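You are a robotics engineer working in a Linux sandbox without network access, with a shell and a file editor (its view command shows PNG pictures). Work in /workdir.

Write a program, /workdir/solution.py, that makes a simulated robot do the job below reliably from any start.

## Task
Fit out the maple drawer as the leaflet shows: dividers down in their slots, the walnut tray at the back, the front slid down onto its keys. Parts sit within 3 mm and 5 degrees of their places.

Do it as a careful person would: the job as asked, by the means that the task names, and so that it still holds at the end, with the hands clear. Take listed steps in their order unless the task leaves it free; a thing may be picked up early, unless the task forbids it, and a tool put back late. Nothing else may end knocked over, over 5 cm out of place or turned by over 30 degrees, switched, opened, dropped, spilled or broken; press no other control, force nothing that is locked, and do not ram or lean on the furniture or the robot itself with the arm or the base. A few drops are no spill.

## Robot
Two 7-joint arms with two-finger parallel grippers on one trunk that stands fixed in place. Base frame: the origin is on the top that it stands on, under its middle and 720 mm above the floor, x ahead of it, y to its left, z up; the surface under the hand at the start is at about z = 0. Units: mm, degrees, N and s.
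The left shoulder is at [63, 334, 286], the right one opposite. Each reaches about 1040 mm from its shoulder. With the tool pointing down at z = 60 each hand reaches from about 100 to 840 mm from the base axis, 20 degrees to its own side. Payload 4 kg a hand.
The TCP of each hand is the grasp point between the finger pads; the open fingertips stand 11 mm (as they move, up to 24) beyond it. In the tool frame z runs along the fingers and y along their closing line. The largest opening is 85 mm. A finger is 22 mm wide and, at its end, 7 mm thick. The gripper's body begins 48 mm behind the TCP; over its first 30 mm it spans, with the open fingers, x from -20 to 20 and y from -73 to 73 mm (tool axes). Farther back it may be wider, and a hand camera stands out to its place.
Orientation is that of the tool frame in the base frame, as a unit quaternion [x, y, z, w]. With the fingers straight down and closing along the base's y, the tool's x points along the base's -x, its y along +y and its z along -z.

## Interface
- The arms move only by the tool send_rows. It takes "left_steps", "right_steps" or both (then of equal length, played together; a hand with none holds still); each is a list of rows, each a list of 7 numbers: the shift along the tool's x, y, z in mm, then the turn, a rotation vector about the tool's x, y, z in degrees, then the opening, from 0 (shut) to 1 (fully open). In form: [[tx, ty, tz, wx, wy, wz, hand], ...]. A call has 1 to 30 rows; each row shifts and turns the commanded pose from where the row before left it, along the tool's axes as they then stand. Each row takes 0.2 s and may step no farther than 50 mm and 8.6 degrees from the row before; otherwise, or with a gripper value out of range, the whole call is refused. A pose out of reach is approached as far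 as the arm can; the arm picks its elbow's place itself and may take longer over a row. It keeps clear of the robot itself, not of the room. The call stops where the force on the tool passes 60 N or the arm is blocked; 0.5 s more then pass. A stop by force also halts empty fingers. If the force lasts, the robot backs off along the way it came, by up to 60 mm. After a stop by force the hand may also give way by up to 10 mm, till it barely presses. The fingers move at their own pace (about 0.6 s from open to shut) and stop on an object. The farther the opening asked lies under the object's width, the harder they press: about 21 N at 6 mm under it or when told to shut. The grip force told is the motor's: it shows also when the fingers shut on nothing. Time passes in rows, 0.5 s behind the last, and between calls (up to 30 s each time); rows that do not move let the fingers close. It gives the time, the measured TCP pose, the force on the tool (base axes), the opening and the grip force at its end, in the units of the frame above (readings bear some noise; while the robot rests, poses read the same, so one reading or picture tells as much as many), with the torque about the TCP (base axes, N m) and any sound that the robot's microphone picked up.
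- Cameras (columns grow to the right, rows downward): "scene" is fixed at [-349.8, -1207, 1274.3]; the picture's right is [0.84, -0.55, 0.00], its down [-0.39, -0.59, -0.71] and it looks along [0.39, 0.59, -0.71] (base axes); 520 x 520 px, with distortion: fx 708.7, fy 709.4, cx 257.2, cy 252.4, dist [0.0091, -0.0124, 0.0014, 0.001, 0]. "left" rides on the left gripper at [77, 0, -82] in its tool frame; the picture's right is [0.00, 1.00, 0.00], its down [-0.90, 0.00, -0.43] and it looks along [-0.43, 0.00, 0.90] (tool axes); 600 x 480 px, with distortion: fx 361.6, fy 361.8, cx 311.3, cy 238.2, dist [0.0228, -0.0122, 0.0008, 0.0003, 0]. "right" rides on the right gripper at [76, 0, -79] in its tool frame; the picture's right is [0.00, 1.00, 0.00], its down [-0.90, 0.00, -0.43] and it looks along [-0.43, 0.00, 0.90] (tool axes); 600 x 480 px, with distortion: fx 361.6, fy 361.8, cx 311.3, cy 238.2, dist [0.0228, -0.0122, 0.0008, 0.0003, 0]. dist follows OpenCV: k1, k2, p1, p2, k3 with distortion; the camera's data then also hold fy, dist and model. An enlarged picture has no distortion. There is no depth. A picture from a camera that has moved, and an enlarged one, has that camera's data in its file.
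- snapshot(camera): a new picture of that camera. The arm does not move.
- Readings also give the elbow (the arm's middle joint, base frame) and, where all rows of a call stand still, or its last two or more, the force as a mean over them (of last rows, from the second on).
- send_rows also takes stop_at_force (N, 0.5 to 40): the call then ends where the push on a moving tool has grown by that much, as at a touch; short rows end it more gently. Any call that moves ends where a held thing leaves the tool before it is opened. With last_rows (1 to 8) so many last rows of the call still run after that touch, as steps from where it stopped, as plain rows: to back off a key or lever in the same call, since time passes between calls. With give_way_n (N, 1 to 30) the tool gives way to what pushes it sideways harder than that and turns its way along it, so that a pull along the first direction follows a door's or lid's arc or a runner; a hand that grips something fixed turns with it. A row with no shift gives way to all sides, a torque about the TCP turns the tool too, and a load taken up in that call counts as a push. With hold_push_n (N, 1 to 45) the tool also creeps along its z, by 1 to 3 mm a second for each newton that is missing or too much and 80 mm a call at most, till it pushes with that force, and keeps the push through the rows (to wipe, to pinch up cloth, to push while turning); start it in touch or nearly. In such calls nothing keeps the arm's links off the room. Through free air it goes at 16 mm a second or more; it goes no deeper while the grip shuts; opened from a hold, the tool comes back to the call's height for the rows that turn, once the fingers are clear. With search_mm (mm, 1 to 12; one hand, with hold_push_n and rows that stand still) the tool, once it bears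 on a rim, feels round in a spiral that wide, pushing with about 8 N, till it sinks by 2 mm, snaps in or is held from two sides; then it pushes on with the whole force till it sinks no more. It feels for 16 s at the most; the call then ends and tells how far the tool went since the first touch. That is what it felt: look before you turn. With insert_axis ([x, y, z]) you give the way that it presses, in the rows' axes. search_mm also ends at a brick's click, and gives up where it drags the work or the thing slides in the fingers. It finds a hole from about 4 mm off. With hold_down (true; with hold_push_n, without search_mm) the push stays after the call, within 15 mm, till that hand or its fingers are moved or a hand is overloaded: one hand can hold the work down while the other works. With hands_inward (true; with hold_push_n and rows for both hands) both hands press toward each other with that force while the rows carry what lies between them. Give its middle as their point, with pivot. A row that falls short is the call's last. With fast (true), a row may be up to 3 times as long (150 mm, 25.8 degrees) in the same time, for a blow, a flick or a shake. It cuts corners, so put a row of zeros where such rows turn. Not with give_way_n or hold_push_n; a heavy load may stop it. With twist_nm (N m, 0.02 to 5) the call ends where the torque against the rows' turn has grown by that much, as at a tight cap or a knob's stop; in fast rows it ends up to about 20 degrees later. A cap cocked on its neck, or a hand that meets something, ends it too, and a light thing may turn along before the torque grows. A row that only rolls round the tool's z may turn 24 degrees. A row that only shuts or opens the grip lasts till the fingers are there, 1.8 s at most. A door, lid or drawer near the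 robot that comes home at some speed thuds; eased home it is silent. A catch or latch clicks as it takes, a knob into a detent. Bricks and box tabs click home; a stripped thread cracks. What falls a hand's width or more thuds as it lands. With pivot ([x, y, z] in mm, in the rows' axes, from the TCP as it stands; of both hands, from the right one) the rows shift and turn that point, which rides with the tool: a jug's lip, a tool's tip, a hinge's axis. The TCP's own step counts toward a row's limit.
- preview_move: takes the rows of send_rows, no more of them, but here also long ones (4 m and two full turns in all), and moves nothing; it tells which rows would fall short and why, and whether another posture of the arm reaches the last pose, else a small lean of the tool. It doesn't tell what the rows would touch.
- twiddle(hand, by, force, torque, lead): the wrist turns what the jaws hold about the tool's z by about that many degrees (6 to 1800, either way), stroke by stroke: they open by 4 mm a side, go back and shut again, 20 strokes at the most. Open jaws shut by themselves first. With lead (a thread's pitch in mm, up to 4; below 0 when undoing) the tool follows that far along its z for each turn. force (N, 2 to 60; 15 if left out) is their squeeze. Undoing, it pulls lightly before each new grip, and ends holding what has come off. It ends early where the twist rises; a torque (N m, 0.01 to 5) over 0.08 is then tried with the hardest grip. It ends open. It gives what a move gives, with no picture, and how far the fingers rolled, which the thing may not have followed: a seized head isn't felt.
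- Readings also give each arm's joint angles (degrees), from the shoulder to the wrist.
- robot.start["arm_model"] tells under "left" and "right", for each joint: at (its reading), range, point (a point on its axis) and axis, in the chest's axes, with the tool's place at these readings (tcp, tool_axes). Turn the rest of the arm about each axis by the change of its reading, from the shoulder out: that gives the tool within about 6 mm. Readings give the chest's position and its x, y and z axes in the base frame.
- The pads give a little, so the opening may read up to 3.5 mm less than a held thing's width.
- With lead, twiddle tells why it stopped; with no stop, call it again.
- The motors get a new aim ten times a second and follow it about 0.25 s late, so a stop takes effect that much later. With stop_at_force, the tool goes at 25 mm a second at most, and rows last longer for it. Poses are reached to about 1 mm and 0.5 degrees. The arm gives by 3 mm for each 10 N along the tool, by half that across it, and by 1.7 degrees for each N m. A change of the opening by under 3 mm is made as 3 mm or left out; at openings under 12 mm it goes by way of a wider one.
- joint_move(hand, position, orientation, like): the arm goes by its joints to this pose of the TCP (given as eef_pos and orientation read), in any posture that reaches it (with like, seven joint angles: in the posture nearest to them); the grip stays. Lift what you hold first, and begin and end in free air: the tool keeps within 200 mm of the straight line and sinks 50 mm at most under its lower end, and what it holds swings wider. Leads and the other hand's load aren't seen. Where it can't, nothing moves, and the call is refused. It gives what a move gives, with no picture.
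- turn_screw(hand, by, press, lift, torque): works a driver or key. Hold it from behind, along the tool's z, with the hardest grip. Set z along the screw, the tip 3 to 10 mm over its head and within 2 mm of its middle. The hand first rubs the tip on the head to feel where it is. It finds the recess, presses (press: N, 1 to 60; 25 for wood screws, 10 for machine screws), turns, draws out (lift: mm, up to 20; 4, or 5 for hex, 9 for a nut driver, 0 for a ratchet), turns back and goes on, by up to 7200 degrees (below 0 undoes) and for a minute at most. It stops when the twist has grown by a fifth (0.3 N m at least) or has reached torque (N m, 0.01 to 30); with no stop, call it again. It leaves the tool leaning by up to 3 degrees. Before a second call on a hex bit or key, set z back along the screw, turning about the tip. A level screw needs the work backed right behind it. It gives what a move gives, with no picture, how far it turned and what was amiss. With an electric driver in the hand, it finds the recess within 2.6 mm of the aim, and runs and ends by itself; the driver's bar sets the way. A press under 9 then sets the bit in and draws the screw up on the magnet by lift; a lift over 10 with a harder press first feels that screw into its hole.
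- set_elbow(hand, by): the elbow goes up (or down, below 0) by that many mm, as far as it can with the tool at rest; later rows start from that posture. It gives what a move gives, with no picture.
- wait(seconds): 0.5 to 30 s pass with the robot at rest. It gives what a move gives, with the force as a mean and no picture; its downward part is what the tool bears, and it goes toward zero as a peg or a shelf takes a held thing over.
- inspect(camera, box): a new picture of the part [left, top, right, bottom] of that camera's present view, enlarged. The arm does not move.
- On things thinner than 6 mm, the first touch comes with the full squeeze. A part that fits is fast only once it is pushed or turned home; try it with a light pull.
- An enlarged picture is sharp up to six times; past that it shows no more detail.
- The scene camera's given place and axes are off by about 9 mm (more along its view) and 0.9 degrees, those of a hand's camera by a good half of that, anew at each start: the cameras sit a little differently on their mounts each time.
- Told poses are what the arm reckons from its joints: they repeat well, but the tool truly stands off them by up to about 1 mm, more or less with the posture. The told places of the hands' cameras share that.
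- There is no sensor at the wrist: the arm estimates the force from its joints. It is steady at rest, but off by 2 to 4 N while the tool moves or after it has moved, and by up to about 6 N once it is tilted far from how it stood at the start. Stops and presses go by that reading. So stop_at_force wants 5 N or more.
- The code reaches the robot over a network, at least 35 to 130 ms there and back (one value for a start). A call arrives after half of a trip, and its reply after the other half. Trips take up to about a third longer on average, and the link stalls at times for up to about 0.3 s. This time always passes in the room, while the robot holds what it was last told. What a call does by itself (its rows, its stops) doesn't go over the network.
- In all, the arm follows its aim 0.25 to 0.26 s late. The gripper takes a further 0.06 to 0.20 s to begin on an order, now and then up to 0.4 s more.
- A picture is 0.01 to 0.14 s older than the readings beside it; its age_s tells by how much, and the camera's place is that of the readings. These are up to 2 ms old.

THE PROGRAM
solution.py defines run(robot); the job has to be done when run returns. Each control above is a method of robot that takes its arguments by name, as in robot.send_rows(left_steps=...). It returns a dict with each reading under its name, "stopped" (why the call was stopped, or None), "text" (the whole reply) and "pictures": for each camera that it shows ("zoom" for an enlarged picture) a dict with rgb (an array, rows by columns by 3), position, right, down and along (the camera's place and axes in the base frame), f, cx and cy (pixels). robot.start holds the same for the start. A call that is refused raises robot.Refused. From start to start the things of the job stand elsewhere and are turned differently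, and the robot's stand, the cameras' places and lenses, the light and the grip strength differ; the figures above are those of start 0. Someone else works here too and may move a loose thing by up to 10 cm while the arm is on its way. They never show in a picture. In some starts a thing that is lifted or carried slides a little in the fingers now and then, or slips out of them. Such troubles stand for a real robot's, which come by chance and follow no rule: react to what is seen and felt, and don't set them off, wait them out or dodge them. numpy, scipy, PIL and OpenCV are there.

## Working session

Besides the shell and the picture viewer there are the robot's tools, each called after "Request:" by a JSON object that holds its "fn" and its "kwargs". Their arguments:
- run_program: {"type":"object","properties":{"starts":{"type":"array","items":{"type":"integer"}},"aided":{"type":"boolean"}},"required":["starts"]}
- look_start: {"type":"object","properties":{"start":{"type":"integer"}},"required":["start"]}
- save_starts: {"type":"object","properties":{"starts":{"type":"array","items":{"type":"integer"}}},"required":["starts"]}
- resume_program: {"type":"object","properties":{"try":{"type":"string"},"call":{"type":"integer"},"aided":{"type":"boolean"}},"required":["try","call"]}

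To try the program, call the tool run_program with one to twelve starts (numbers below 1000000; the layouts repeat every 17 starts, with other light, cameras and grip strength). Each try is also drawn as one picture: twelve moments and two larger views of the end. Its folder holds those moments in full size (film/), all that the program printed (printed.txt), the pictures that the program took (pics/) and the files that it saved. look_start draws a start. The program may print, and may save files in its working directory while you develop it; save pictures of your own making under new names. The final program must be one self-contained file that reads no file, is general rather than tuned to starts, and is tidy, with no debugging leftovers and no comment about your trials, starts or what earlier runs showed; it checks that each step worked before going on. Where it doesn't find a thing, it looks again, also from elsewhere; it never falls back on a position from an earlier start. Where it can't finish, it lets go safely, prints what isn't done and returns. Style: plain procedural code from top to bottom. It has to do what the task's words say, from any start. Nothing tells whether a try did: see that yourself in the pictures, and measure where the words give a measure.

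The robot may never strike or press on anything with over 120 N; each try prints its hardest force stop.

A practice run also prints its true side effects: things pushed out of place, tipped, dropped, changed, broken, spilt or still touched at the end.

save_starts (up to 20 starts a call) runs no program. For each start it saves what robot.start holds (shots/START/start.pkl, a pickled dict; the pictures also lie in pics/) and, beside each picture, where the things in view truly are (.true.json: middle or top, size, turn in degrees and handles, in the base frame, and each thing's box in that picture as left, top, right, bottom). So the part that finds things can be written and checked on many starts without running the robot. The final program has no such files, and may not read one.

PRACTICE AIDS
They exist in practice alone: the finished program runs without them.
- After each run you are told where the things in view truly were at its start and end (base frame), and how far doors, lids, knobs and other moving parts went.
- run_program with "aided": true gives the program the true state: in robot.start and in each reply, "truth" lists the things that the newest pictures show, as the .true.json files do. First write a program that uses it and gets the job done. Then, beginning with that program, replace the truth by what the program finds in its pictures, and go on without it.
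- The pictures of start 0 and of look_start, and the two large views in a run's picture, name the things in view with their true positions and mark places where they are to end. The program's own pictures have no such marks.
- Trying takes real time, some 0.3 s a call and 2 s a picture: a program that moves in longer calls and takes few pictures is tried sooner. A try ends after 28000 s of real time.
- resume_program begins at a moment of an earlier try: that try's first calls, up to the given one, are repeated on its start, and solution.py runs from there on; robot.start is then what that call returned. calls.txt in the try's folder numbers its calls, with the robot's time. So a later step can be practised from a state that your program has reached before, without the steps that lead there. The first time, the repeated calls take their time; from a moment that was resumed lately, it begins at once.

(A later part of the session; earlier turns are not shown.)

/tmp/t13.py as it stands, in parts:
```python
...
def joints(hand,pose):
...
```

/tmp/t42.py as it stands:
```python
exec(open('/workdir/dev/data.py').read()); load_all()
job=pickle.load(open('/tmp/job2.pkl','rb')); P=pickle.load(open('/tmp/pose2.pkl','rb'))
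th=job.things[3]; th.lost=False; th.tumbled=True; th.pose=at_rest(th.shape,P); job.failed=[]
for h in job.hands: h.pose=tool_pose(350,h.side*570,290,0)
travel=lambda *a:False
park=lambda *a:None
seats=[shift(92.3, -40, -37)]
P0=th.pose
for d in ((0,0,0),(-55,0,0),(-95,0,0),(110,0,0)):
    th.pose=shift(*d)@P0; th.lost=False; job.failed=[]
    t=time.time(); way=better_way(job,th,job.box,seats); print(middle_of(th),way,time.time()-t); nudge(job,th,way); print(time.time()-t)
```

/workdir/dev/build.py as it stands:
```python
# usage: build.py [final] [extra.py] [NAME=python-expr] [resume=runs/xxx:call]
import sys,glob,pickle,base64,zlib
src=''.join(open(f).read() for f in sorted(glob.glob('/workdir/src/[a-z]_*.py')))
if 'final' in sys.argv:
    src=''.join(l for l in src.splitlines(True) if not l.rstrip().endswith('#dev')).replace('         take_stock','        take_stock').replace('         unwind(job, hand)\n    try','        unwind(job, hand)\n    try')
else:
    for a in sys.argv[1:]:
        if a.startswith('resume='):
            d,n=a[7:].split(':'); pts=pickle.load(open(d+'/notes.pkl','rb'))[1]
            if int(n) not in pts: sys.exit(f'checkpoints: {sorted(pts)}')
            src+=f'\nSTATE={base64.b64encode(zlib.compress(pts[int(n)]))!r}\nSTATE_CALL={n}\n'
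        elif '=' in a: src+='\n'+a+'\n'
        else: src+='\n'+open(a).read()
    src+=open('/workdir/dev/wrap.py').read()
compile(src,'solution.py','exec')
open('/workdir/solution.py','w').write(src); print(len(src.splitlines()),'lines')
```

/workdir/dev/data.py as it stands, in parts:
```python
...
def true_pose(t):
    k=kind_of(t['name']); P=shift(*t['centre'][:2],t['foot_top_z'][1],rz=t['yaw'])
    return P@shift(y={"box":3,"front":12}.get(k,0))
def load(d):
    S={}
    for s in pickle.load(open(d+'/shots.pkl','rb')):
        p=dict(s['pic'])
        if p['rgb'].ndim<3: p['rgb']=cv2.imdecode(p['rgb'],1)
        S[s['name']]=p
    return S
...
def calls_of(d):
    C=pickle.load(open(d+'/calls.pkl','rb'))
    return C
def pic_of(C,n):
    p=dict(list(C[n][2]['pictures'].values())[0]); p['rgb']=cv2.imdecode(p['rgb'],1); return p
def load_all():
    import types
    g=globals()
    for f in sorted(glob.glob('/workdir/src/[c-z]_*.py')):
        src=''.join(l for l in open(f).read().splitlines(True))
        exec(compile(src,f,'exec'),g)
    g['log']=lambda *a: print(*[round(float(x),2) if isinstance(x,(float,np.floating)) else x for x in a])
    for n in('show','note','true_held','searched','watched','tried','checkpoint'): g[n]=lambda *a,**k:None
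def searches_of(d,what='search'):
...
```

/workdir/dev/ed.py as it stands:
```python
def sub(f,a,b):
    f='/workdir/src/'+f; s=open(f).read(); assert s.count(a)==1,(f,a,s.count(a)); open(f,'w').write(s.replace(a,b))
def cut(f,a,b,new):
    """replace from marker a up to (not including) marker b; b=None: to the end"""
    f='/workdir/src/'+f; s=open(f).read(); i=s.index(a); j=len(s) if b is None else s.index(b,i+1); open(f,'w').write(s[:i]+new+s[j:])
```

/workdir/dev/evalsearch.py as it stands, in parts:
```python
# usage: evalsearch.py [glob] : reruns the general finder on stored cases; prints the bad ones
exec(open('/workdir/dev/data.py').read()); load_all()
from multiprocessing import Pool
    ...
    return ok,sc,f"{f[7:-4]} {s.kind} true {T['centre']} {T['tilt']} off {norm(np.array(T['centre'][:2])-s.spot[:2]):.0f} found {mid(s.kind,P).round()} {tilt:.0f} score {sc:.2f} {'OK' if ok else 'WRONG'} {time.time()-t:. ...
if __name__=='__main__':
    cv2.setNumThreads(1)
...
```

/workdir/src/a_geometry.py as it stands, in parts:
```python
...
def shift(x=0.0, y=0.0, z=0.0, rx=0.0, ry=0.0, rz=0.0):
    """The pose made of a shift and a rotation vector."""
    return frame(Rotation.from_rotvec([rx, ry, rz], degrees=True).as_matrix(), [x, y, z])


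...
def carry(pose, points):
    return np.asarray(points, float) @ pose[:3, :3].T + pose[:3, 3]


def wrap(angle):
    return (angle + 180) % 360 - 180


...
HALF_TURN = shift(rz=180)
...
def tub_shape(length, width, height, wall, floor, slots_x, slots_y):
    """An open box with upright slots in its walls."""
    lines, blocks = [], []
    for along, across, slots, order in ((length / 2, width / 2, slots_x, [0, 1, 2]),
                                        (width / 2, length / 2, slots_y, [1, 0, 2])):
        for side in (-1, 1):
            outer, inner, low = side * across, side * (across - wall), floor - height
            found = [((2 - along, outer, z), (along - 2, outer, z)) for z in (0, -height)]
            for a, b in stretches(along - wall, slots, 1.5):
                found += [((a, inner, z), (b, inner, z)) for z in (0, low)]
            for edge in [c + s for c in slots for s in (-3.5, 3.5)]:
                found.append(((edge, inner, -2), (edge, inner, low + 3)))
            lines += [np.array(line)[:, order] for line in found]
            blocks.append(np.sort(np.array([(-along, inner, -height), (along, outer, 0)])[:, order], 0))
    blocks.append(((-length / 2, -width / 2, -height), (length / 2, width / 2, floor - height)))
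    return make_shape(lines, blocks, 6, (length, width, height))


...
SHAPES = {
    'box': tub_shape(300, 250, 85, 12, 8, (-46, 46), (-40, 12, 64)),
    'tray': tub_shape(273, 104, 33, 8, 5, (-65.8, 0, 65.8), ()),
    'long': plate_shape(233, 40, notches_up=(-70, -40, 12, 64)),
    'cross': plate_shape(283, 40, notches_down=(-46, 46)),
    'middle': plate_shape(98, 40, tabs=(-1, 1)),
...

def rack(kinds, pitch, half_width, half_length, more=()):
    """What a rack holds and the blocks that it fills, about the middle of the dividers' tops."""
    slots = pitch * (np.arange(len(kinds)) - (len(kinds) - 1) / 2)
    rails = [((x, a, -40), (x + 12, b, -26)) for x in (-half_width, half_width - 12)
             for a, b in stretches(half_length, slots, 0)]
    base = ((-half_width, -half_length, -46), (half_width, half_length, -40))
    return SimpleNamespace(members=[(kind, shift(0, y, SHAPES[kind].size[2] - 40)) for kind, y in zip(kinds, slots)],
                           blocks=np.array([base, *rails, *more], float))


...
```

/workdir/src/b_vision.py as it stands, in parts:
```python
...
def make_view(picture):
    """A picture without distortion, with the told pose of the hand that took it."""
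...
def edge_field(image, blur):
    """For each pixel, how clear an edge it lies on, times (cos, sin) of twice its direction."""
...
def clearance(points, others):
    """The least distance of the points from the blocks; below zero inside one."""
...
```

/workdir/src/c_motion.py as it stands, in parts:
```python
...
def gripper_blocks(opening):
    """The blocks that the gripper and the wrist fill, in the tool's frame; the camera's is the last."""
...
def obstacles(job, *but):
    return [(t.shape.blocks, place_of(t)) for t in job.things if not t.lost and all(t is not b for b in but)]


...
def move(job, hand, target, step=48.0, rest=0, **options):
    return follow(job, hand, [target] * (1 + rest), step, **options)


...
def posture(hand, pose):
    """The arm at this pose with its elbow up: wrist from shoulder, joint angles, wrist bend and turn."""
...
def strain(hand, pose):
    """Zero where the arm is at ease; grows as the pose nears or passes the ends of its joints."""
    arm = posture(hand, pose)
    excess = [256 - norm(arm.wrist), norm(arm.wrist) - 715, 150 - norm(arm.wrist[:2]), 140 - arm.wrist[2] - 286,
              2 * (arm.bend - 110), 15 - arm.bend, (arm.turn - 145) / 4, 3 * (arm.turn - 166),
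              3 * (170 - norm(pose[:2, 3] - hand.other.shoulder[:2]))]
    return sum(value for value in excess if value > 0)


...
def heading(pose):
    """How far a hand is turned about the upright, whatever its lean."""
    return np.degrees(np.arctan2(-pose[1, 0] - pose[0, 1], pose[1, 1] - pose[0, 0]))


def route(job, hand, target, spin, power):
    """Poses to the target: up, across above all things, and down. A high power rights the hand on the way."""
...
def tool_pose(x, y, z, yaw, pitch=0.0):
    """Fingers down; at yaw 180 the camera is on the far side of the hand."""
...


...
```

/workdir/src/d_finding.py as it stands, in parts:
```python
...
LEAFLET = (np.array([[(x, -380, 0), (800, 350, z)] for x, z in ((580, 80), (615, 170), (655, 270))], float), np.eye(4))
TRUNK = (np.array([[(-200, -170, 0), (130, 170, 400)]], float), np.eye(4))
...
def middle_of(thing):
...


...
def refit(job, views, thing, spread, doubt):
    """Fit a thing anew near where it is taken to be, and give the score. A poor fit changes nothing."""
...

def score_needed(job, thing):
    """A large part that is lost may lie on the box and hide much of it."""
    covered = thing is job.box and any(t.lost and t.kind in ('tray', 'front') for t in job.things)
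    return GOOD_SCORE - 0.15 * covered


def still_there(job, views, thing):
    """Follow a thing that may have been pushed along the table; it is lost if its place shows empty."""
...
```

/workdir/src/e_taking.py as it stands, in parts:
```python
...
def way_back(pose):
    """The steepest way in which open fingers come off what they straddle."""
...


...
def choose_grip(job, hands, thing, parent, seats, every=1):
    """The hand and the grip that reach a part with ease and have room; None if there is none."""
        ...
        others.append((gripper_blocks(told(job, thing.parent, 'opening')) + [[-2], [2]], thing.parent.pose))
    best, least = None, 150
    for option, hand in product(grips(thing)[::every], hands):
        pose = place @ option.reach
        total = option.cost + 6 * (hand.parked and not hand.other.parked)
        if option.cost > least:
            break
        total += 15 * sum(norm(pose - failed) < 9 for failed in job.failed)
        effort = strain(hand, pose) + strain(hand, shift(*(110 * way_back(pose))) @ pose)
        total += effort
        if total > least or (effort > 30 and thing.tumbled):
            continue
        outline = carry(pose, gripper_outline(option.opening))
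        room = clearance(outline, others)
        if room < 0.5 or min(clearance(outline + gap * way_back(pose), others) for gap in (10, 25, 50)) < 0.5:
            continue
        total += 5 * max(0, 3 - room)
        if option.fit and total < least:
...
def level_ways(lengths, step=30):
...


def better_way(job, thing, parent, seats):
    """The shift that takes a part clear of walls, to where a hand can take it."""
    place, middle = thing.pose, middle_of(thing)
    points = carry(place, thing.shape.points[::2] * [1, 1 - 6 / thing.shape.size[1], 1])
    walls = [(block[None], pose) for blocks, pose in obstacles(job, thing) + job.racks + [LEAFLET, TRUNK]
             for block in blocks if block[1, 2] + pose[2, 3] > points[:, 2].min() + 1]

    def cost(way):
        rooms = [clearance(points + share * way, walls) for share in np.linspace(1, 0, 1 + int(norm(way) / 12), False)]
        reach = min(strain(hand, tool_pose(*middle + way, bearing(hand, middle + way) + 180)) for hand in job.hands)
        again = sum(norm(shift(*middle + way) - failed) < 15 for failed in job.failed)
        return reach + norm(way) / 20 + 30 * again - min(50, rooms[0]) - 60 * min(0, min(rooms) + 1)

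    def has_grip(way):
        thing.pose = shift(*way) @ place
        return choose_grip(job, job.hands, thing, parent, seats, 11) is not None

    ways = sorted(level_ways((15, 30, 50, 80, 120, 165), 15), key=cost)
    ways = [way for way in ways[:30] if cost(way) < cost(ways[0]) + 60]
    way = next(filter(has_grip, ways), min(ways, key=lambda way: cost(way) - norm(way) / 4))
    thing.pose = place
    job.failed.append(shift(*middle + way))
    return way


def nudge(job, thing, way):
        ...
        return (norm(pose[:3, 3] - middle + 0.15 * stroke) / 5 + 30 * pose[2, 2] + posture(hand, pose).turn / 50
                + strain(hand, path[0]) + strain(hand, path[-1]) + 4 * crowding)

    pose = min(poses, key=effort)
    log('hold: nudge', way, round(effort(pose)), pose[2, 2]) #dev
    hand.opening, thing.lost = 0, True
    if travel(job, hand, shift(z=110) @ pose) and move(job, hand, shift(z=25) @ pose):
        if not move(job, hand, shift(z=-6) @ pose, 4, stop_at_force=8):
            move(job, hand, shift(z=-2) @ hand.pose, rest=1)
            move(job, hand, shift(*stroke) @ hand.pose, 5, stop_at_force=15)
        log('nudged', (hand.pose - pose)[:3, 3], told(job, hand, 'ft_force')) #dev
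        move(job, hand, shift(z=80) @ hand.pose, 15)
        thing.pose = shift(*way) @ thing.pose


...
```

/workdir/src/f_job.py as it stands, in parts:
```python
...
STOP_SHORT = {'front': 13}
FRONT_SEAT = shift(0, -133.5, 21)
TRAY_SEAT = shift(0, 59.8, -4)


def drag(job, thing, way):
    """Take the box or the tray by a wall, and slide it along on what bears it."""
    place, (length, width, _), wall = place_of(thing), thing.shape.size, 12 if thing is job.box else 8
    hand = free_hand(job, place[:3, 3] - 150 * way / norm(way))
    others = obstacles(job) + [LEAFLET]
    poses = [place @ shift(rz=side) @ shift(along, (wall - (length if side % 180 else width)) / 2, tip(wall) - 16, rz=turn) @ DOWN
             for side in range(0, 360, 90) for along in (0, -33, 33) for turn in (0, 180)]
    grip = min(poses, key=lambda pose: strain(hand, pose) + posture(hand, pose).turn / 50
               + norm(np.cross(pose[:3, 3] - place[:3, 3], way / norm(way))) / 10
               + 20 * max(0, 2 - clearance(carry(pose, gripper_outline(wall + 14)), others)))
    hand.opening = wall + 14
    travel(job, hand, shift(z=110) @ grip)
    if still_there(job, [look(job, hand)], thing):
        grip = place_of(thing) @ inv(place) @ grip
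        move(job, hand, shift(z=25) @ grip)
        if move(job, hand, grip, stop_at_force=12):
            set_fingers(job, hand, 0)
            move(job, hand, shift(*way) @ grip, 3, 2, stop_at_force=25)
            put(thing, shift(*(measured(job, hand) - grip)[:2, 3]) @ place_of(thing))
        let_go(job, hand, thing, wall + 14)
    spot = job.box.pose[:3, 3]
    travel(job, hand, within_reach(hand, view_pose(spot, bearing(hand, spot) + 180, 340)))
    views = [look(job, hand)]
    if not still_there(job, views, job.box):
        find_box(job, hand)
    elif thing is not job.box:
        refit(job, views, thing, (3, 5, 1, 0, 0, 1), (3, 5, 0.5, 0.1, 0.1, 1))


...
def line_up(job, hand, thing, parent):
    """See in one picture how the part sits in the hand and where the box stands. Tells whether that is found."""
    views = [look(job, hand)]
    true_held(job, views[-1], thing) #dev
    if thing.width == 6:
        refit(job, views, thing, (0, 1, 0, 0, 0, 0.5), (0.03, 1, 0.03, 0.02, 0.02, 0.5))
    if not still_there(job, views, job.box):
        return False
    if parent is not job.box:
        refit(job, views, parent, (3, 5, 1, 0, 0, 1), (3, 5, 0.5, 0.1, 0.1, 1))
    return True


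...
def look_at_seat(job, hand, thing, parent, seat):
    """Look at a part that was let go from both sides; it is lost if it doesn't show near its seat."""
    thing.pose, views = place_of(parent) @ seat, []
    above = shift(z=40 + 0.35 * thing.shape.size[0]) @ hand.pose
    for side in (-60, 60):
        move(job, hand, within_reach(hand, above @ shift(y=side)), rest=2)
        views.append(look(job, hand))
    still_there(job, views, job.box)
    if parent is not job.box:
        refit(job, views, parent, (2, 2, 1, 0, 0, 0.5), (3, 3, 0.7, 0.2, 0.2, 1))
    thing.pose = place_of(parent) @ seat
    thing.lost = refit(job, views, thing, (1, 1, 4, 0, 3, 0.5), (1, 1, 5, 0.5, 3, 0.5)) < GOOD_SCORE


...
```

View /tmp/m.png

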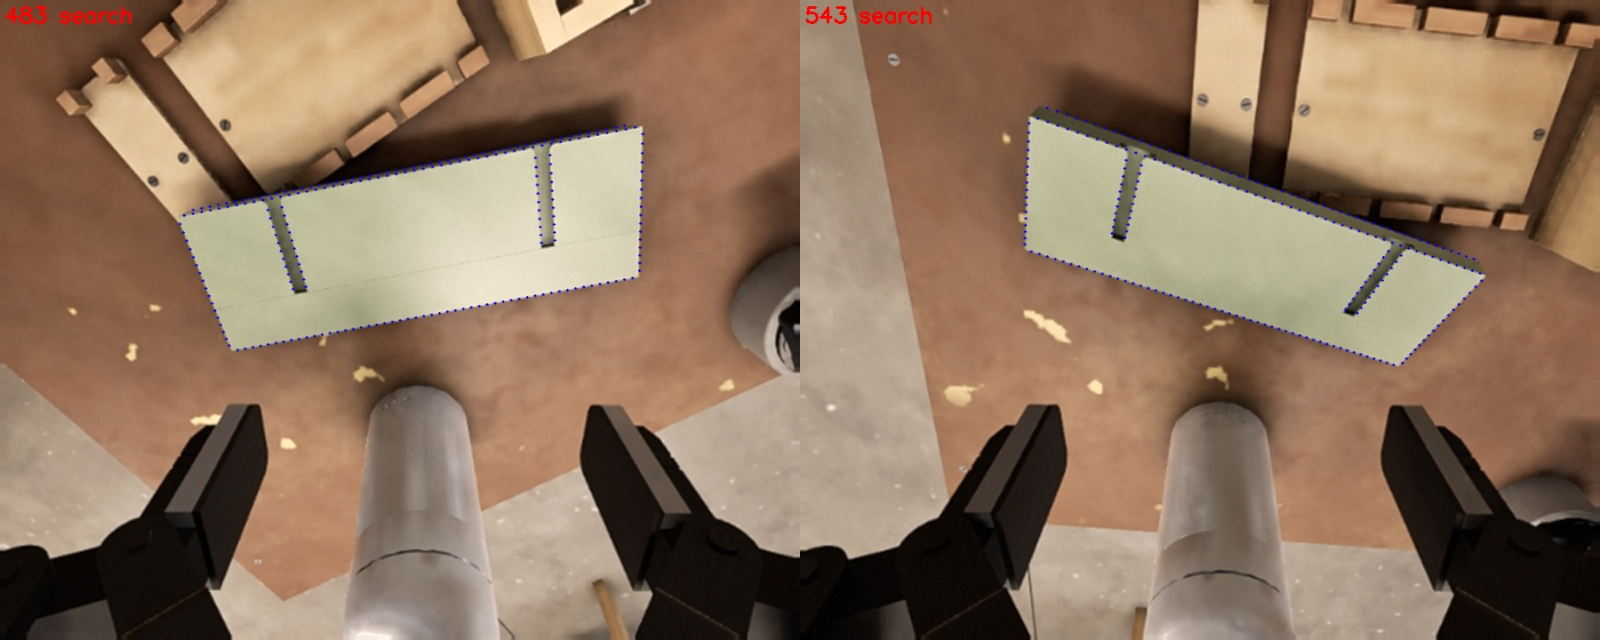

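View /tmp/m2.png

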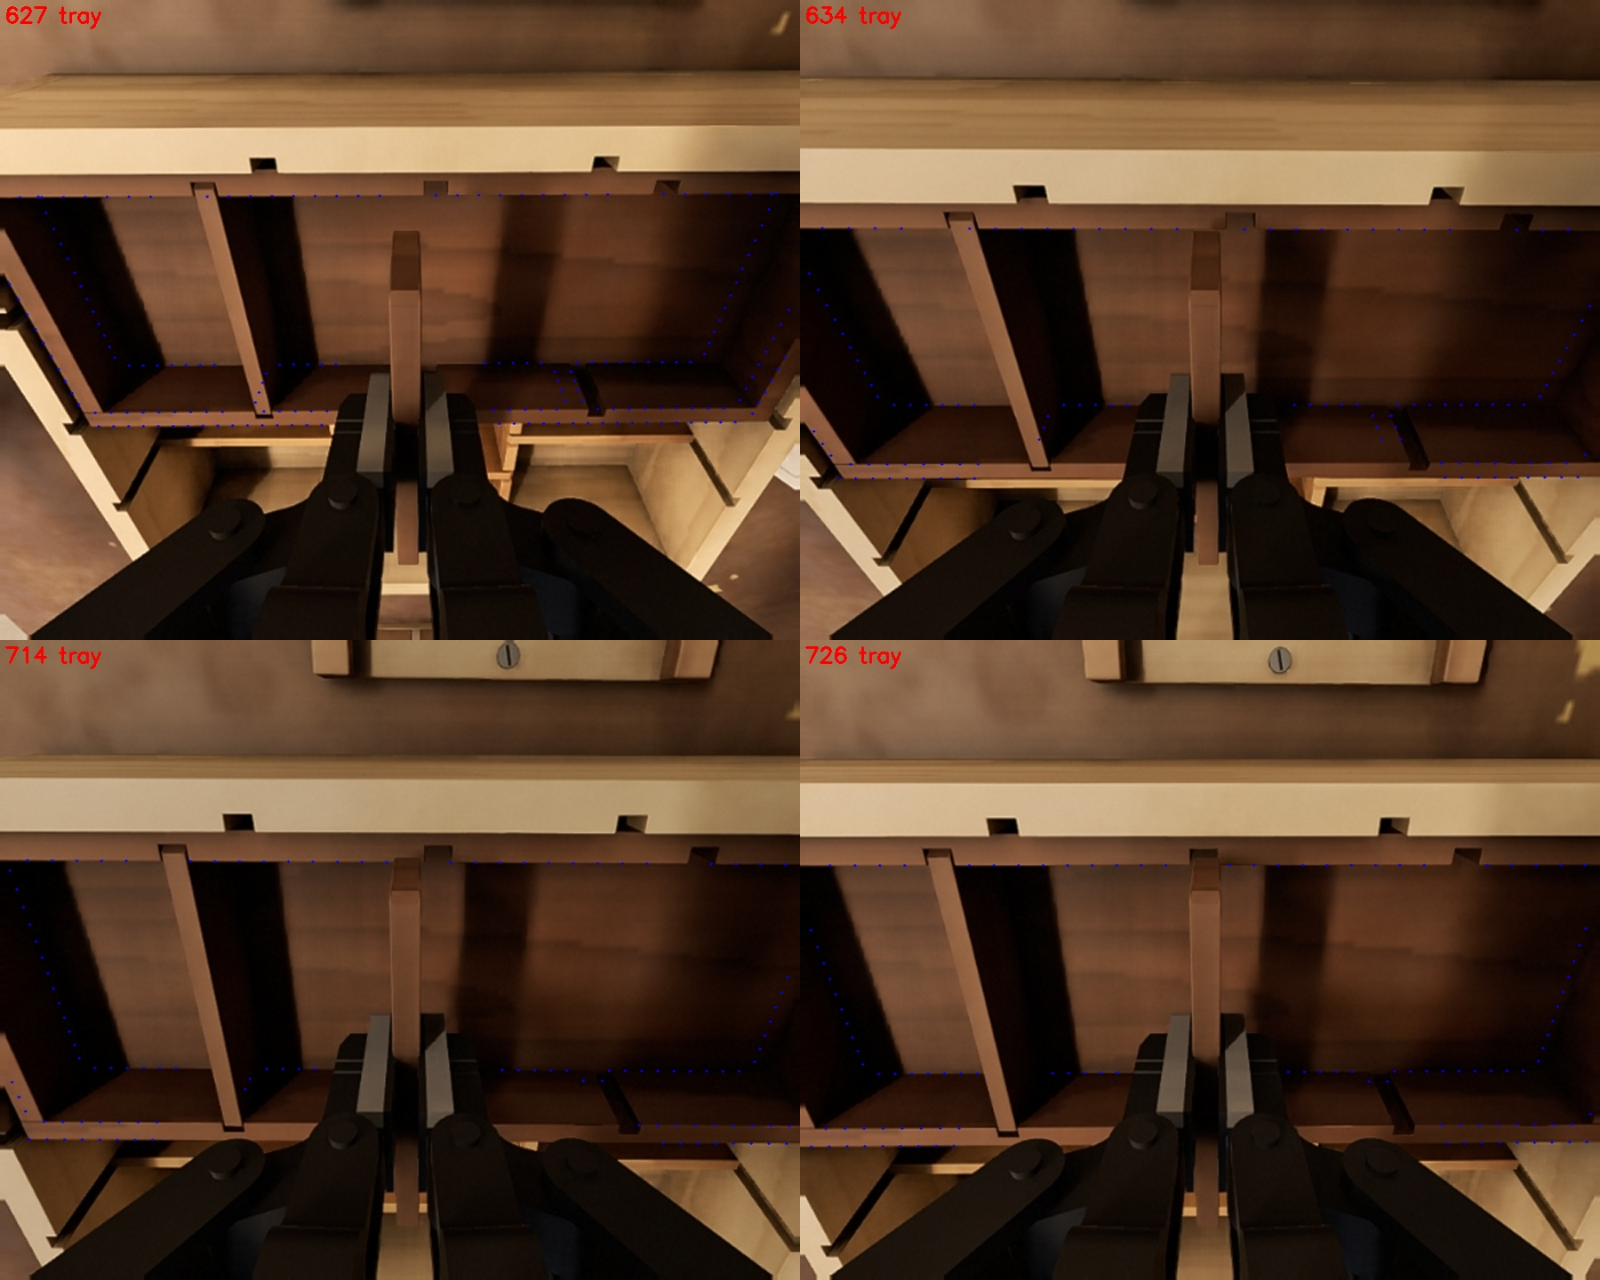

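```bash
cd /workdir; cat > dev/mktray.py <<'E'
# own-hand views of the tray while a slat is lined up
exec(open('dev/data.py').read()); load_all()
out=[]
for d in sys.argv[1:]:
    C=calls_of(d)
    idx={c[2].get('n'):i for i,c in enumerate(C) if isinstance(c[2],dict)}
    seen=set()
    for w in searches_of(d,'watch'):
        if w.kind!='slat': continue
        job=w.job; hand=next(h for h in job.hands if h.name==w.spot); i=idx[w.views[0].n]
        own=[k for k in range(len(C)) if C[k][0]=='snapshot' and C[k][1]['camera']==hand.name]
        for j in (max(k for k in own if k<i), min([k for k in own if k>i]+[10**6])):
            if j in seen or j>i+8: continue
            seen.add(j)
            v=make_view(pic_of(C,j)); v.n=C[j][2]['n']; v.told=v.eye; v.eye=v.eye@hand.mount
            v.blockers=[(gripper_blocks(w.score)[:-1],v.hand)]
            T=C[j][2].get('truth',[])
            tt=[t for t in T if 'tray' in t['name']]; tb=[t for t in T if 'box' in t['name']]
            if not tt or not tb: continue
            v.image=v.image.astype(np.float16); v.field=None
            out.append(SimpleNamespace(view=v,job=pickle.dumps(job),hand=hand.name,tray=tt[0],box=tb[0],run=d,low=j>i))
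pickle.dump(out,open('/tmp/T.pkl','wb')); print(len(out))
E
python3 dev/mktray.py runs/019_* runs/021_start{1,5,7,13} runs/022_start{1,12,5} runs/023_*
cat > dev/evaltray.py <<'E'
exec(open('dev/data.py').read()); load_all()
from multiprocessing import Pool
cv2.setNumThreads(1)
D=pickle.load(open('/tmp/T.pkl','rb'))
def setup(c):
    job=pickle.loads(c.job)
    for t in job.things: t.shape=SHAPES[t.kind]
    v=SimpleNamespace(**vars(c.view)); v.image=v.image.astype(np.float32); v.field=edge_field(v.image,.8)
    next(h for h in job.hands if h.name==c.hand).pose=v.hand
    return job,v,next(t for t in job.things if t.kind=='tray')
log=lambda *a:None
def one(c):
    job,v,tray=setup(c); still_there(job,[v],job.box)
    B=true_pose(c.box)
    if (B[:3,0]@job.box.pose[:3,0])<0: B=B@shift(y=-6)@HALF_TURN
    true=carry(inv(B),c.tray['centre'])[:2]; out=[]
    for dx in (-1.5,1.5):
        tray.pose=shift(true[0]+dx,true[1]+dx,-4)@shift(rz=0 if tray.pose[0,0]>0 else 180)
        if 'see_tray' in globals(): see_tray(job,[v],tray)
        else: refit(job,[v],tray,(3,5,1,0,0,1),(3,5,.5,.1,.1,1))
        out.append(tray.pose[:2,3]-true)
    return np.r_[true,out[0],out[1]]
if __name__=='__main__':
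    with Pool(2) as p: R=np.array(p.map(one,D,4))
    print(len(R),'true x',np.percentile(R[:,0],[0,10,50,90,100]),'true y',np.percentile(R[:,1],[0,10,50,90,100]))
    E=np.vstack([R[:,2:4],R[:,4:6]])
    for k in (0,1): print('xy'[k],'err pct 50 90 97 100',np.percentile(np.abs(E[:,k]),[50,90,97,100]))
    print('start dependence x',np.percentile(np.abs(R[:,2]-R[:,4]),[50,90,97,100]),'y',np.percentile(np.abs(R[:,3]-R[:,5]),[50,90,97,100]))
    for c,r in zip(D,R):
        if np.abs(r[2:]).max()>2: print(c.run,c.view.n,c.low,r.round(1))
E
time OMP_NUM_THREADS=1 python3 dev/evaltray.py | head -50
```

```text
106
106 true x [-1.8  -1.4  -0.18  1.    1.16] true y [55.13 58.98 60.03 61.   61.37]
x err pct 50 90 97 100 [0.33 1.1  1.7  3.24]
y err pct 50 90 97 100 [0.4  1.24 1.82 2.21]
start dependence x [0.01 0.08 0.35 5.65] y [0.   0.02 0.11 1.36]
runs/023_start6 406 True [-1.4 61.4 -0.2 -2.2  0.3 -0.8]
runs/023_start9 588 True [ 0.  60.  -2.4  1.7  3.2  1.7]
runs/023_start9 600 True [ 0.  61.  -1.2  1.7  2.4  1.7]
real	0m9.862s
user	0m18.304s
sys	0m0.619s
```

```bash
cd /workdir; grep -n "refit(job, views, parent\|refit(job, views, thing, (3, 5" src/*.py; python3 - <<'E'
exec(open('dev/ed.py').read())
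sub('d_finding.py','''def score_needed(job, thing):''','''def see_tray(job, views, tray):
    """Fit the seated tray anew. It can slide to and fro in the box, but has next to no play along its length."""
    tray.pose = shift(0, tray.pose[1, 3], TRAY_SEAT[2, 3], rz=180 * (tray.pose[0, 0] < 0))
    refit(job, views, tray, (1, 5, 0.5, 0, 0, 0.5), (0.7, 5, 0.5, 0.1, 0.1, 0.5))
    tray.pose[0, 3] = np.clip(tray.pose[0, 3], -1.6, 1.6)


def score_needed(job, thing):''')
sub('f_job.py','''FRONT_SEAT = shift(0, -133.5, 21)
TRAY_SEAT = shift(0, 59.8, -4)
''','')
sub('a_geometry.py','''

def rack(kinds''','''FRONT_SEAT = shift(0, -133.5, 21)
TRAY_SEAT = shift(0, 59.8, -4)


def rack(kinds''')
sub('f_job.py','''        refit(job, views, thing, (3, 5, 1, 0, 0, 1), (3, 5, 0.5, 0.1, 0.1, 1))''','''        see_tray(job, views, thing)''')
sub('f_job.py','''        refit(job, views, parent, (3, 5, 1, 0, 0, 1), (3, 5, 0.5, 0.1, 0.1, 1))''','''        see_tray(job, views, parent)''')
sub('f_job.py','''        refit(job, views, parent, (2, 2, 1, 0, 0, 0.5), (3, 3, 0.7, 0.2, 0.2, 1))''','''        see_tray(job, views, parent)''')
E
echo "-- anchored"; OMP_NUM_THREADS=1 python3 dev/evaltray.py | head -20
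cp src/a_geometry.py /tmp/a_before_tops.py
python3 - <<'E'
exec(open('dev/ed.py').read())
sub('a_geometry.py','''                found.append(((edge, inner, -2), (edge, inner, low + 3)))
''','''                found += [((edge, inner, -2), (edge, inner, low + 3)), ((edge, inner, 0), (edge, inner + 4 * side, 0))]
''')
E
echo "-- anchored + slot tops"; OMP_NUM_THREADS=1 python3 dev/evaltray.py | head -20
```

```text
src/f_job.py:40:        refit(job, views, thing, (3, 5, 1, 0, 0, 1), (3, 5, 0.5, 0.1, 0.1, 1))
src/f_job.py:74:        refit(job, views, parent, (3, 5, 1, 0, 0, 1), (3, 5, 0.5, 0.1, 0.1, 1))
src/f_job.py:168:        refit(job, views, parent, (2, 2, 1, 0, 0, 0.5), (3, 3, 0.7, 0.2, 0.2, 1))
-- anchored
106 true x [-1.8  -1.4  -0.18  1.    1.16] true y [55.13 58.98 60.03 61.   61.37]
x err pct 50 90 97 100 [0.31 0.98 1.27 1.67]
y err pct 50 90 97 100 [0.41 1.25 1.84 2.19]
start dependence x [0.   0.04 0.35 1.7 ] y [0.   0.01 0.16 1.35]
runs/022_start1 516 True [-1.  55.1  0.8  2.   0.8  2. ]
runs/023_start6 406 True [-1.4 61.4 -0.2 -2.2  0.3 -0.8]
-- anchored + slot tops
106 true x [-1.8  -1.4  -0.18  1.    1.16] true y [55.13 58.98 60.03 61.   61.37]
x err pct 50 90 97 100 [0.3  0.9  1.27 1.7 ]
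y err pct 50 90 97 100 [0.44 1.24 1.83 2.07]
start dependence x [0.   0.02 0.11 0.71] y [0.   0.01 0.06 1.13]
runs/022_start1 516 True [-1.  55.1 -0.1  2.1  0.6  2. ]
```

```bash
cd /workdir; python3 - <<'E'
exec(open('dev/ed.py').read())
sub('c_motion.py','''              2 * (arm.bend - 110), 15 - arm.bend, (arm.turn - 145) / 4, 3 * (arm.turn - 166),
''','''              2 * (arm.bend - 110), 12 * (arm.bend - 116), 15 - arm.bend, (arm.turn - 145) / 4, 3 * (arm.turn - 166),
''')
sub('e_taking.py','''            move(job, hand, shift(z=-2) @ hand.pose, rest=1)
            move(job, hand, shift(*stroke) @ hand.pose, 5, stop_at_force=15)
''','''            heavy = thing.kind in ('front', 'tray')
            move(job, hand, shift(z=-2 - 4 * heavy) @ hand.pose, rest=1)
            move(job, hand, shift(*stroke) @ hand.pose, 5, stop_at_force=15 + 12 * heavy)
''')
E
cat > /tmp/t47.py <<'E'
exec(open('/workdir/dev/data.py').read()); load_all()
S=[s for s in searches_of('runs/023_start3') if s.kind=='front']
travel=lambda *a:False
park=lambda *a:None
for s in (S[1],S[6]):
    job=s.job; th=next(t for t in job.things if t.kind=='front'); th.pose=s.pose; th.lost=False; th.tumbled=True; job.failed=[]
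    for h in job.hands: h.pose=tool_pose(350,h.side*570,290,0)
    print('==',middle_of(th),th.pose[:3,:3].round(2).tolist())
    t=time.time(); print(choose_grip(job,job.hands,th,job.box,[FRONT_SEAT]) is not None,time.time()-t)
    way=better_way(job,th,job.box,[FRONT_SEAT]); print(way,time.time()-t)
    P=th.pose
    for d in ((0,165,0),(60,240,0),(150,240,0),(200,200,0)):
        th.pose=shift(*d)@P; print(d,choose_grip(job,job.hands,th,job.box,[FRONT_SEAT],3) is not None)
    for a in (45,90,135,180,-45,-90):
        m=carry(P,[0,0,-52.5]); th.pose=shift(*m)@shift(rz=a)@shift(*-m)@P; print('turn',a,choose_grip(job,job.hands,th,job.box,[FRONT_SEAT],3) is not None)
E
python3 /tmp/t47.py
```

```text
== [216.6  228.92  31.93] [[-0.38, -0.02, -0.92], [-0.92, -0.03, 0.38], [-0.04, 1.0, -0.01]]
False 6.577581882476807
[165.   0.   0.] 14.09410285949707
(0, 165, 0) False
(60, 240, 0) False
(150, 240, 0) False
(200, 200, 0) False
turn 45 False
turn 90 False
turn 135 False
turn 180 False
turn -45 False
turn -90 False
== [256.53 329.29  31.88] [[-0.23, -0.33, -0.91], [-0.97, 0.08, 0.22], [-0.0, 0.94, -0.34]]
grip front left UNFIT 76/97 w 22 [ 120.   -3.   75. -180.   -0.   -8.] room 2.6 turn 83
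True 7.346405029296875
grip front left UNFIT 58/64 w 22 [ 88.  -3.  75. 180.   0.   0.] room 4.5 turn 84
[-25.98  15.     0.  ] 10.417216300964355
grip front left UNFIT 34/38 w 22 [-40.  -3.  75.   0. 180.   0.] room 4.5 turn 97
(0, 165, 0) True
grip front left UNFIT 76/103 w 22 [-120.   -3.   75. -180.   -0.   -8.] room 4.4 turn 82
(60, 240, 0) True
(150, 240, 0) False
(200, 200, 0) False
grip front left UNFIT 34/38 w 22 [ 40.  -3.  75. 180.   0.   0.] room 4.5 turn 93
turn 45 True
grip front left UNFIT 34/34 w 22 [ 40.  -3.  75. 180.   0.   0.] room 4.5 turn 92
turn 90 True
grip front left UNFIT 34/34 w 22 [-40.  -3.  75.   0. 180.   0.] room 4.5 turn 100
turn 135 True
grip front left UNFIT 60/61 w 22 [-88.  -3.  75.   0. 175.   0.] room 4.4 turn 122
turn 180 True
turn -45 False
grip front left UNFIT 34/34 w 22 [-40.  -3.  75.   0. 180.   0.] room 4.5 turn 85
turn -90 True
```

```bash
cd /workdir; cat > /tmp/t48.py <<'E'
exec(open('/workdir/dev/data.py').read()); load_all()
S=[s for s in searches_of('runs/023_start3') if s.kind=='front']
s=S[1]; job=s.job; thing=next(t for t in job.things if t.kind=='front'); thing.pose=s.pose; thing.lost=False
place, middle = thing.pose, middle_of(thing)
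points = carry(place, thing.shape.points[::2] * [1, 1 - 6 / thing.shape.size[1], 1])
print(points.min(0),points.max(0))
walls = [(block[None], pose) for blocks, pose in obstacles(job, thing) + job.racks + [LEAFLET, TRUNK]
         for block in blocks if block[1, 2] + pose[2, 3] > points[:, 2].min() + 1]
for way in np.array([(165,0,0),(0,165,0),(31,116,0),(0,30,0)]):
    print(way,np.round([clearance(points + share * way, walls) for share in np.linspace(1, 0, 1 + int(norm(way) / 12), False)],1))
s=S[6]; job=s.job; th=next(t for t in job.things if t.kind=='front'); th.pose=s.pose; th.lost=False; th.tumbled=True; job.failed=[]
for h in job.hands: h.pose=tool_pose(256,h.side*330,275,90)
plan=choose_grip(job,job.hands,th,job.box,[FRONT_SEAT]); h=plan.hand; h.opening=plan.opening
pose=th.pose@plan.reach; tgt=shift(*(110*way_back(pose)))@pose
spin=wrap(heading(tgt)-heading(h.pose))
for p in route(job,h,tgt,spin,3)[-6:]+[pose]: print(p[:3,3].round(),posture(h,p).joints.round(),round(strain(h,p)))
E
python3 /tmp/t48.py
```

```text
[108.84  67.76  12.8 ] [320.3  392.19  43.  ]
[165   0   0] [-5.7 -5.9 -5.7 -4.8 -4.4 -4.9 -5.3 -5.9 -5.9 -1.8  3.1  4.1  2.4 -9.4]
[  0 165   0] [ 21.3  17.4  14.1  11.2   8.4   6.1   6.2   5.3  -0.3  -9.4 -16.9 -21.2 -21.2 -21.2]
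[ 31 116   0] [  2.2   2.7   3.1   3.3   3.7  -0.7  -7.1  -9.9 -12.7 -15.5 -18.3]
[ 0 30  0] [-21.2 -21.2 -21.2]
grip front left UNFIT 76/97 w 22 [ 120.   -3.   75. -180.   -0.   -8.] room 2.6 turn 83
[411. 394. 198.] [  7.  48.   0.  78.  21. 104. -71.] 0
[416. 396. 195.] [  6.  53.   0.  72.  20. 110. -73.] 0
[421. 398. 193.] [  4.  59.   0.  66.  20. 117. -74.] 26
[426. 400. 191.] [  2.  64.   0.  59.  19. 124. -75.] 127
[426. 400. 191.] [  2.  64.   0.  59.  19. 124. -75.] 127
[426. 400.  83.] [  2.  75.   0.  57.  18. 117. -78.] 19
[328. 433.  45.] [ -1.  70.   0.  82.  19.  96. -83.] 0
```

```bash
cd /workdir; python3 - <<'E'
exec(open('dev/ed.py').read())
sub('e_taking.py','''        effort = strain(hand, pose) + strain(hand, shift(*(110 * way_back(pose))) @ pose)
''','''        near = shift(*(110 * way_back(pose))) @ pose
        effort = strain(hand, pose) + max(strain(hand, near), strain(hand, shift(z=max(0, 185 - near[2, 3])) @ near))
''')
sub('e_taking.py','''             for block in blocks if block[1, 2] + pose[2, 3] > points[:, 2].min() + 1]
''','''             for block in blocks if block[1, 2] + pose[2, 3] > points[:, 2].min() + 1]
    walls = [wall for wall in walls if clearance(points, [wall]) > -4]
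''')
E
python3 /tmp/t47.py | grep -v "^turn\|^(" | head; python3 /tmp/t42.py | grep -v "^grip"; python3 dev/build.py; cp solution.py /tmp/dev_v5.py; python3 dev/build.py final; python3 -m pyflakes solution.py 2>&1 | head; awk 'length>120' solution.py | wc -l
```

```text
== [216.6  228.92  31.93] [[-0.38, -0.02, -0.92], [-0.92, -0.03, 0.38], [-0.04, 1.0, -0.01]]
False 6.808993339538574
[-142.89  -82.5     0.  ] 33.287742376327515
== [256.53 329.29  31.88] [[-0.23, -0.33, -0.91], [-0.97, 0.08, 0.22], [-0.0, 0.94, -0.34]]
False 9.061302661895752
[ -0. -50.   0.] 37.505786418914795
grip front left UNFIT 44/70 w 22 [ -56.   -3.   75. -180.   -0.   -8.] room 4.4 turn 85
grip front left UNFIT 34/34 w 22 [ 40.  -3.  75. 180.   0.   0.] room 4.5 turn 92
grip front left UNFIT 34/34 w 22 [-40.  -3.  75.   0. 180.   0.] room 4.5 turn 100
grip front left UNFIT 60/61 w 22 [-88.  -3.  75.   0. 175.   0.] room 4.4 turn 122
[ 331.08 -358.95    3.  ] [165.   0.   0.] 6.501100778579712
hold: nudge [165.   0.   0.] -10 -1.0
11.434026718139648
[ 276.08 -358.95    3.  ] [165.   0.   0.] 16.676600694656372
hold: nudge [165.   0.   0.] -21 -0.97
22.446226358413696
[ 236.08 -358.95    3.  ] [165.   0.   0.] 16.380842447280884
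hold: nudge [165.   0.   0.] -17 -0.97
22.07127285003662
[ 441.08 -358.95    3.  ] [80.  0.  0.] 2.348590135574341
hold: nudge [80.  0.  0.] -22 -1.0
7.884557008743286
1659 lines
1531 lines
python3.13: No module named pyflakes
21
```

```bash
cd /workdir; python3 - <<'E'
exec(open('dev/ed.py').read())
sub('e_taking.py','''    walls = [wall for wall in walls if clearance(points, [wall]) > -4]
''','''    walls = [(block + min(0, clearance(points, [(block, pose)])) * np.array([[-1], [1]]), pose) for block, pose in walls]
''')
sub('e_taking.py','''    ways = [way for way in ways[:30] if''','''    log('ways', [(*way[:2].round().astype(int).tolist(), round(cost(way))) for way in ways[:30]]) #dev
    ways = [way for way in ways[:30] if''')
E
python3 /tmp/t47.py | grep -v "^turn\|^(" | head -9
```

```text
== [216.6  228.92  31.93] [[-0.38, -0.02, -0.92], [-0.92, -0.03, 0.38], [-0.04, 1.0, -0.01]]
False 6.441986322402954
ways [(8, -13, -6), (11, -11, -6), (11, 11, -6), (13, 7, -5), (13, -8, -5), (14, -4, -5), (14, 4, -5), (15, 0, -5), (8, -29, -5), (8, 13, -5), (15, -26, -4), (15, 26, -4), (21, 21, -4), (21, -21, -4), (8, 29, -4), (13, -48, -4), (26, 15, -4), (26, -15, -3), (29, -8, -3), (29, 8, -3), (30, 0, -3), (4, 14, -3), (4, -14, -3), (25, -43, -3), (25, 43, -3), (13, 48, -2), (35, 35, -2), (35, -35, -2), (43, -25, -1), (43, 25, -1)]
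[ 12.94 -48.3    0.  ] 28.507946729660034
== [256.53 329.29  31.88] [[-0.23, -0.33, -0.91], [-0.97, 0.08, 0.22], [-0.0, 0.94, -0.34]]
False 8.676655530929565
ways [(-26, 15, -16), (-21, 21, -15), (-26, -15, -14), (4, -14, -13), (-14, 4, -13), (-15, 0, -13), (-14, -4, -13), (-13, -8, -13), (-13, 7, -13), (-11, 11, -13), (0, -50, -13), (-7, 13, -13), (-11, -11, -13), (-8, -13, -13), (-4, -14, -13), (0, -15, -13), (-4, 14, -13), (0, 15, -13), (-15, 26, -13), (0, -30, -13), (-8, -29, -12), (-21, -21, -12), (-15, -26, -12), (-8, 29, -11), (-25, -43, -11), (-13, -48, -11), (8, -13, -11), (4, 14, -10), (-29, 8, -10), (11, -11, -9)]
[ -0. -50.   0.] 34.75156092643738
grip front left UNFIT 44/70 w 22 [ -56.   -3.   75. -180.   -0.   -8.] room 4.4 turn 85
```

```bash
cd /workdir; python3 - <<'E'
exec(open('dev/ed.py').read())
cut('e_taking.py',"    ways = sorted(level_ways((15, 30","    way = next(filter(has_grip","""    ways = sorted(level_ways((15, 35)) + level_ways((70, 115, 165), 15), key=cost)
    limit = cost(ways[0]) + 60
    ways = [way for way in ways if cost(way) < limit]
""")
sub('e_taking.py','parent, seats, 11) is not None','parent, seats, 13) is not None')
E
python3 /tmp/t47.py | grep -v "^turn\|^(" | head -7; python3 /tmp/t42.py | grep -v "^grip"
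```

```text
== [216.6  228.92  31.93] [[-0.38, -0.02, -0.92], [-0.92, -0.03, 0.38], [-0.04, 1.0, -0.01]]
False 6.544713497161865
[ 29.76 111.08   0.  ] 27.1891131401062
== [256.53 329.29  31.88] [[-0.23, -0.33, -0.91], [-0.97, 0.08, 0.22], [-0.0, 0.94, -0.34]]
False 9.612752199172974
grip front left UNFIT 34/45 w 22 [-40.  -3.  75.   0. 180.   0.] room 2.0 turn 95
[-42.71 159.38   0.  ] 28.911781072616577
[ 331.08 -358.95    3.  ] [165.   0.   0.] 6.408485174179077
hold: nudge [165.   0.   0.] -10 -1.0
12.141192197799683
[ 276.08 -358.95    3.  ] [165.   0.   0.] 8.267736434936523
hold: nudge [165.   0.   0.] -21 -0.97
13.953457117080688
[ 236.08 -358.95    3.  ] [165.   0.   0.] 9.181035995483398
hold: nudge [165.   0.   0.] -17 -0.97
15.0460786819458
[ 441.08 -358.95    3.  ] [70.  0.  0.] 2.6036288738250732
hold: nudge [70.  0.  0.] -24 -1.0
8.337767362594604
```

```bash
cd /workdir; python3 dev/build.py final; awk 'length>120 {print FILENAME": "FNR": "length": "$0}' solution.py; python3 - <<'E'
import ast,re
src=open('/workdir/solution.py').read(); t=ast.parse(src)
names=[n.name for n in t.body if isinstance(n,ast.FunctionDef)]+[x.id for n in t.body if isinstance(n,ast.Assign) for x in n.targets if isinstance(x,ast.Name)]
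print('unused',[n for n in names if len(re.findall(r'\b'+n+r'\b',src))<2])
import builtins
glob_=set(names)|set(dir(builtins))|{a.asname or a.name for n in t.body if isinstance(n,(ast.Import,ast.ImportFrom)) for a in n.names}
for f in t.body:
    if isinstance(f,ast.FunctionDef):
        st={n.id for n in ast.walk(f) if isinstance(n,ast.Name) and isinstance(n.ctx,ast.Store)}|{a.arg for n in ast.walk(f) if isinstance(n,ast.arguments) for a in n.args+[x for x in (n.vararg,n.kwarg) if x]}|{n.name for n in ast.walk(f) if isinstance(n,(ast.FunctionDef,ast.ExceptHandler))}
        ld={n.id for n in ast.walk(f) if isinstance(n,ast.Name) and isinstance(n.ctx,ast.Load)}
        if st-ld-{'_',f.name,None}: print(f.name,'unused locals',st-ld-{'_',f.name,None})
        if ld-st-glob_: print(f.name,'UNDEFINED',ld-st-glob_)
E
grep -n "#" solution.py
```

```text
1532 lines
solution.py: 170: 122: STAND = [((-68, 117, -46), (68, 158, -40))] + [((x, y, -40), (x + 12, y + 9, -24)) for x in (-68, 56) for y in (117, 149)]
solution.py: 395: 123:             if norm(ends[1] - ends[0]) < 18 or rays[:, 2].max() > -0.3 or view.keep[trace[:, 1], trace[:, 0]].mean() < 0.5:
solution.py: 478: 124:         poses = [settle(bare, shape, pose @ flip, spread, others, 400)[0] for pose in poses for flip in flips(shape)[:ways]]
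solution.py: 660: 124:     safe = max([carry(place_of(t), corners_of(t.shape.blocks))[:, 2].max() + 15 for t in standing] + [100 if load else 150])
solution.py: 698: 123:     turns = np.unwrap([told(job, hand, 'joint angles')[6]] + [posture(hand, pose).joints[6] for pose in poses], period=360)
solution.py: 699: 123:     return len(poses) + sum(strain(hand, pose) for pose in poses) + 2 * max(0, np.abs(turns[len(turns) // 2:]).max() - 175)
solution.py: 732: 126:         poses = [tool_pose(x, y, 290, np.degrees(np.arctan2(box[1, 3] - y, box[0, 3] - x)), -32) for x in range(200, 501, 50)]
solution.py: 735: 125:         travel(job, hand, min(poses, key=lambda pose: abs((heading(pose) - yaw_of(box)) % 90 - 45) + 3 * strain(hand, pose)))
solution.py: 830: 122:         thing.lost = refit(job, views, thing, (12, 12, 0.5, 0, 0, 2), (9, 9, 0.5, 0.1, 0.1, 2)) < score_needed(job, thing)
solution.py: 876: 121:             job.box.pose, job.box.lost = min((pose, pose @ HALF_TURN), key=lambda pose: -pose[:3, 0] @ old[:3, 0]), False
solution.py: 892: 127:         travel(job, hand, easiest(hand, [view_pose(pose[:3, 3], yaw_of(pose) + turn + a, 320) for a in (-60, -30, 0, 30, 60)]))
solution.py: 894: 121:     pose, score = max((settle(views, group, pose @ turn, (3, 3, 2, 0, 0, 1), others) for turn in (np.eye(4), HALF_TURN)),
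solution.py: 994: 134:                 cost = tilt / 4 + abs(lean) / 4 + abs(roll) / 2 - depth + (abs(offset) / 3 if fit else 45 + abs(abs(offset) - 36) / 2)
solution.py: 1110: 121:     walls = [(block + min(0, clearance(points, [(block, pose)])) * np.array([[-1], [1]]), pose) for block, pose in walls]
solution.py: 1181: 131:     poses = [view_pose(spot, yaw, distance, pitch) for yaw in range(0, 360, 10) for distance in (480, 560) for pitch in (-30, -42)]
solution.py: 1224: 129:     grip = next((way.grip for way in grips(thing) if clearance(carry(way.grip, gripper_outline(way.opening)), blocks) > 6), None)
solution.py: 1287: 130:     poses = [place @ shift(rz=side) @ shift(along, (wall - (length if side % 180 else width)) / 2, tip(wall) - 16, rz=turn) @ DOWN
solution.py: 1315: 129:     racked = [t for t in waiting if t.shape.size[1] == 6 and abs(t.pose[2, 3] - 6 - t.shape.size[2]) < 3 and t.pose[2, 2] > 0.99]
solution.py: 1472: 134:         elif min(seat_cost(job, hand, thing, inv(thing.pose), thing.width, parent, seat) for seat in seats) > 60 or not by_top(thing):
solution.py: 1487: 129:     return abs(grip[1, 1]) > 0.9 and grip[2, 2] < -0.4 and abs(carry(grip, [0, 0, 20])[0]) < min(48, thing.shape.size[0] / 4 + 6)
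solution.py: 1518: 136:     job = SimpleNamespace(robot=robot, reply=robot.start, hands=[left, right], things=[], racks=[], failed=[], tried=[], jams=0, bias=0)
solution.py: 1527: 123:         print(f'Stopped: {trouble}. Not fitted:', ', '.join(step[0] for step in STEPS[sum(t.seated for t in job.things):]))
unused []
17:# ---------------------------------------------------------------- poses
58:# ---------------------------------------------------------------- the parts of the kit
174:# ---------------------------------------------------------------- seeing
505:# ---------------------------------------------------------------- moving
683:    # A move by the joints may swing and sink, so it is made high above all things.
758:# ---------------------------------------------------------------- finding the things
960:# ---------------------------------------------------------------- taking a part
1273:# ---------------------------------------------------------------- the job
1275:# How far above its seat a part meets the mouth of a slot, a notch or a key.
1278:# The front is let go before the inner finger meets the box, and pushed the rest of the way.
1494:# The leaflet's steps: the part, what it goes into, and the seats that it may take.
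```

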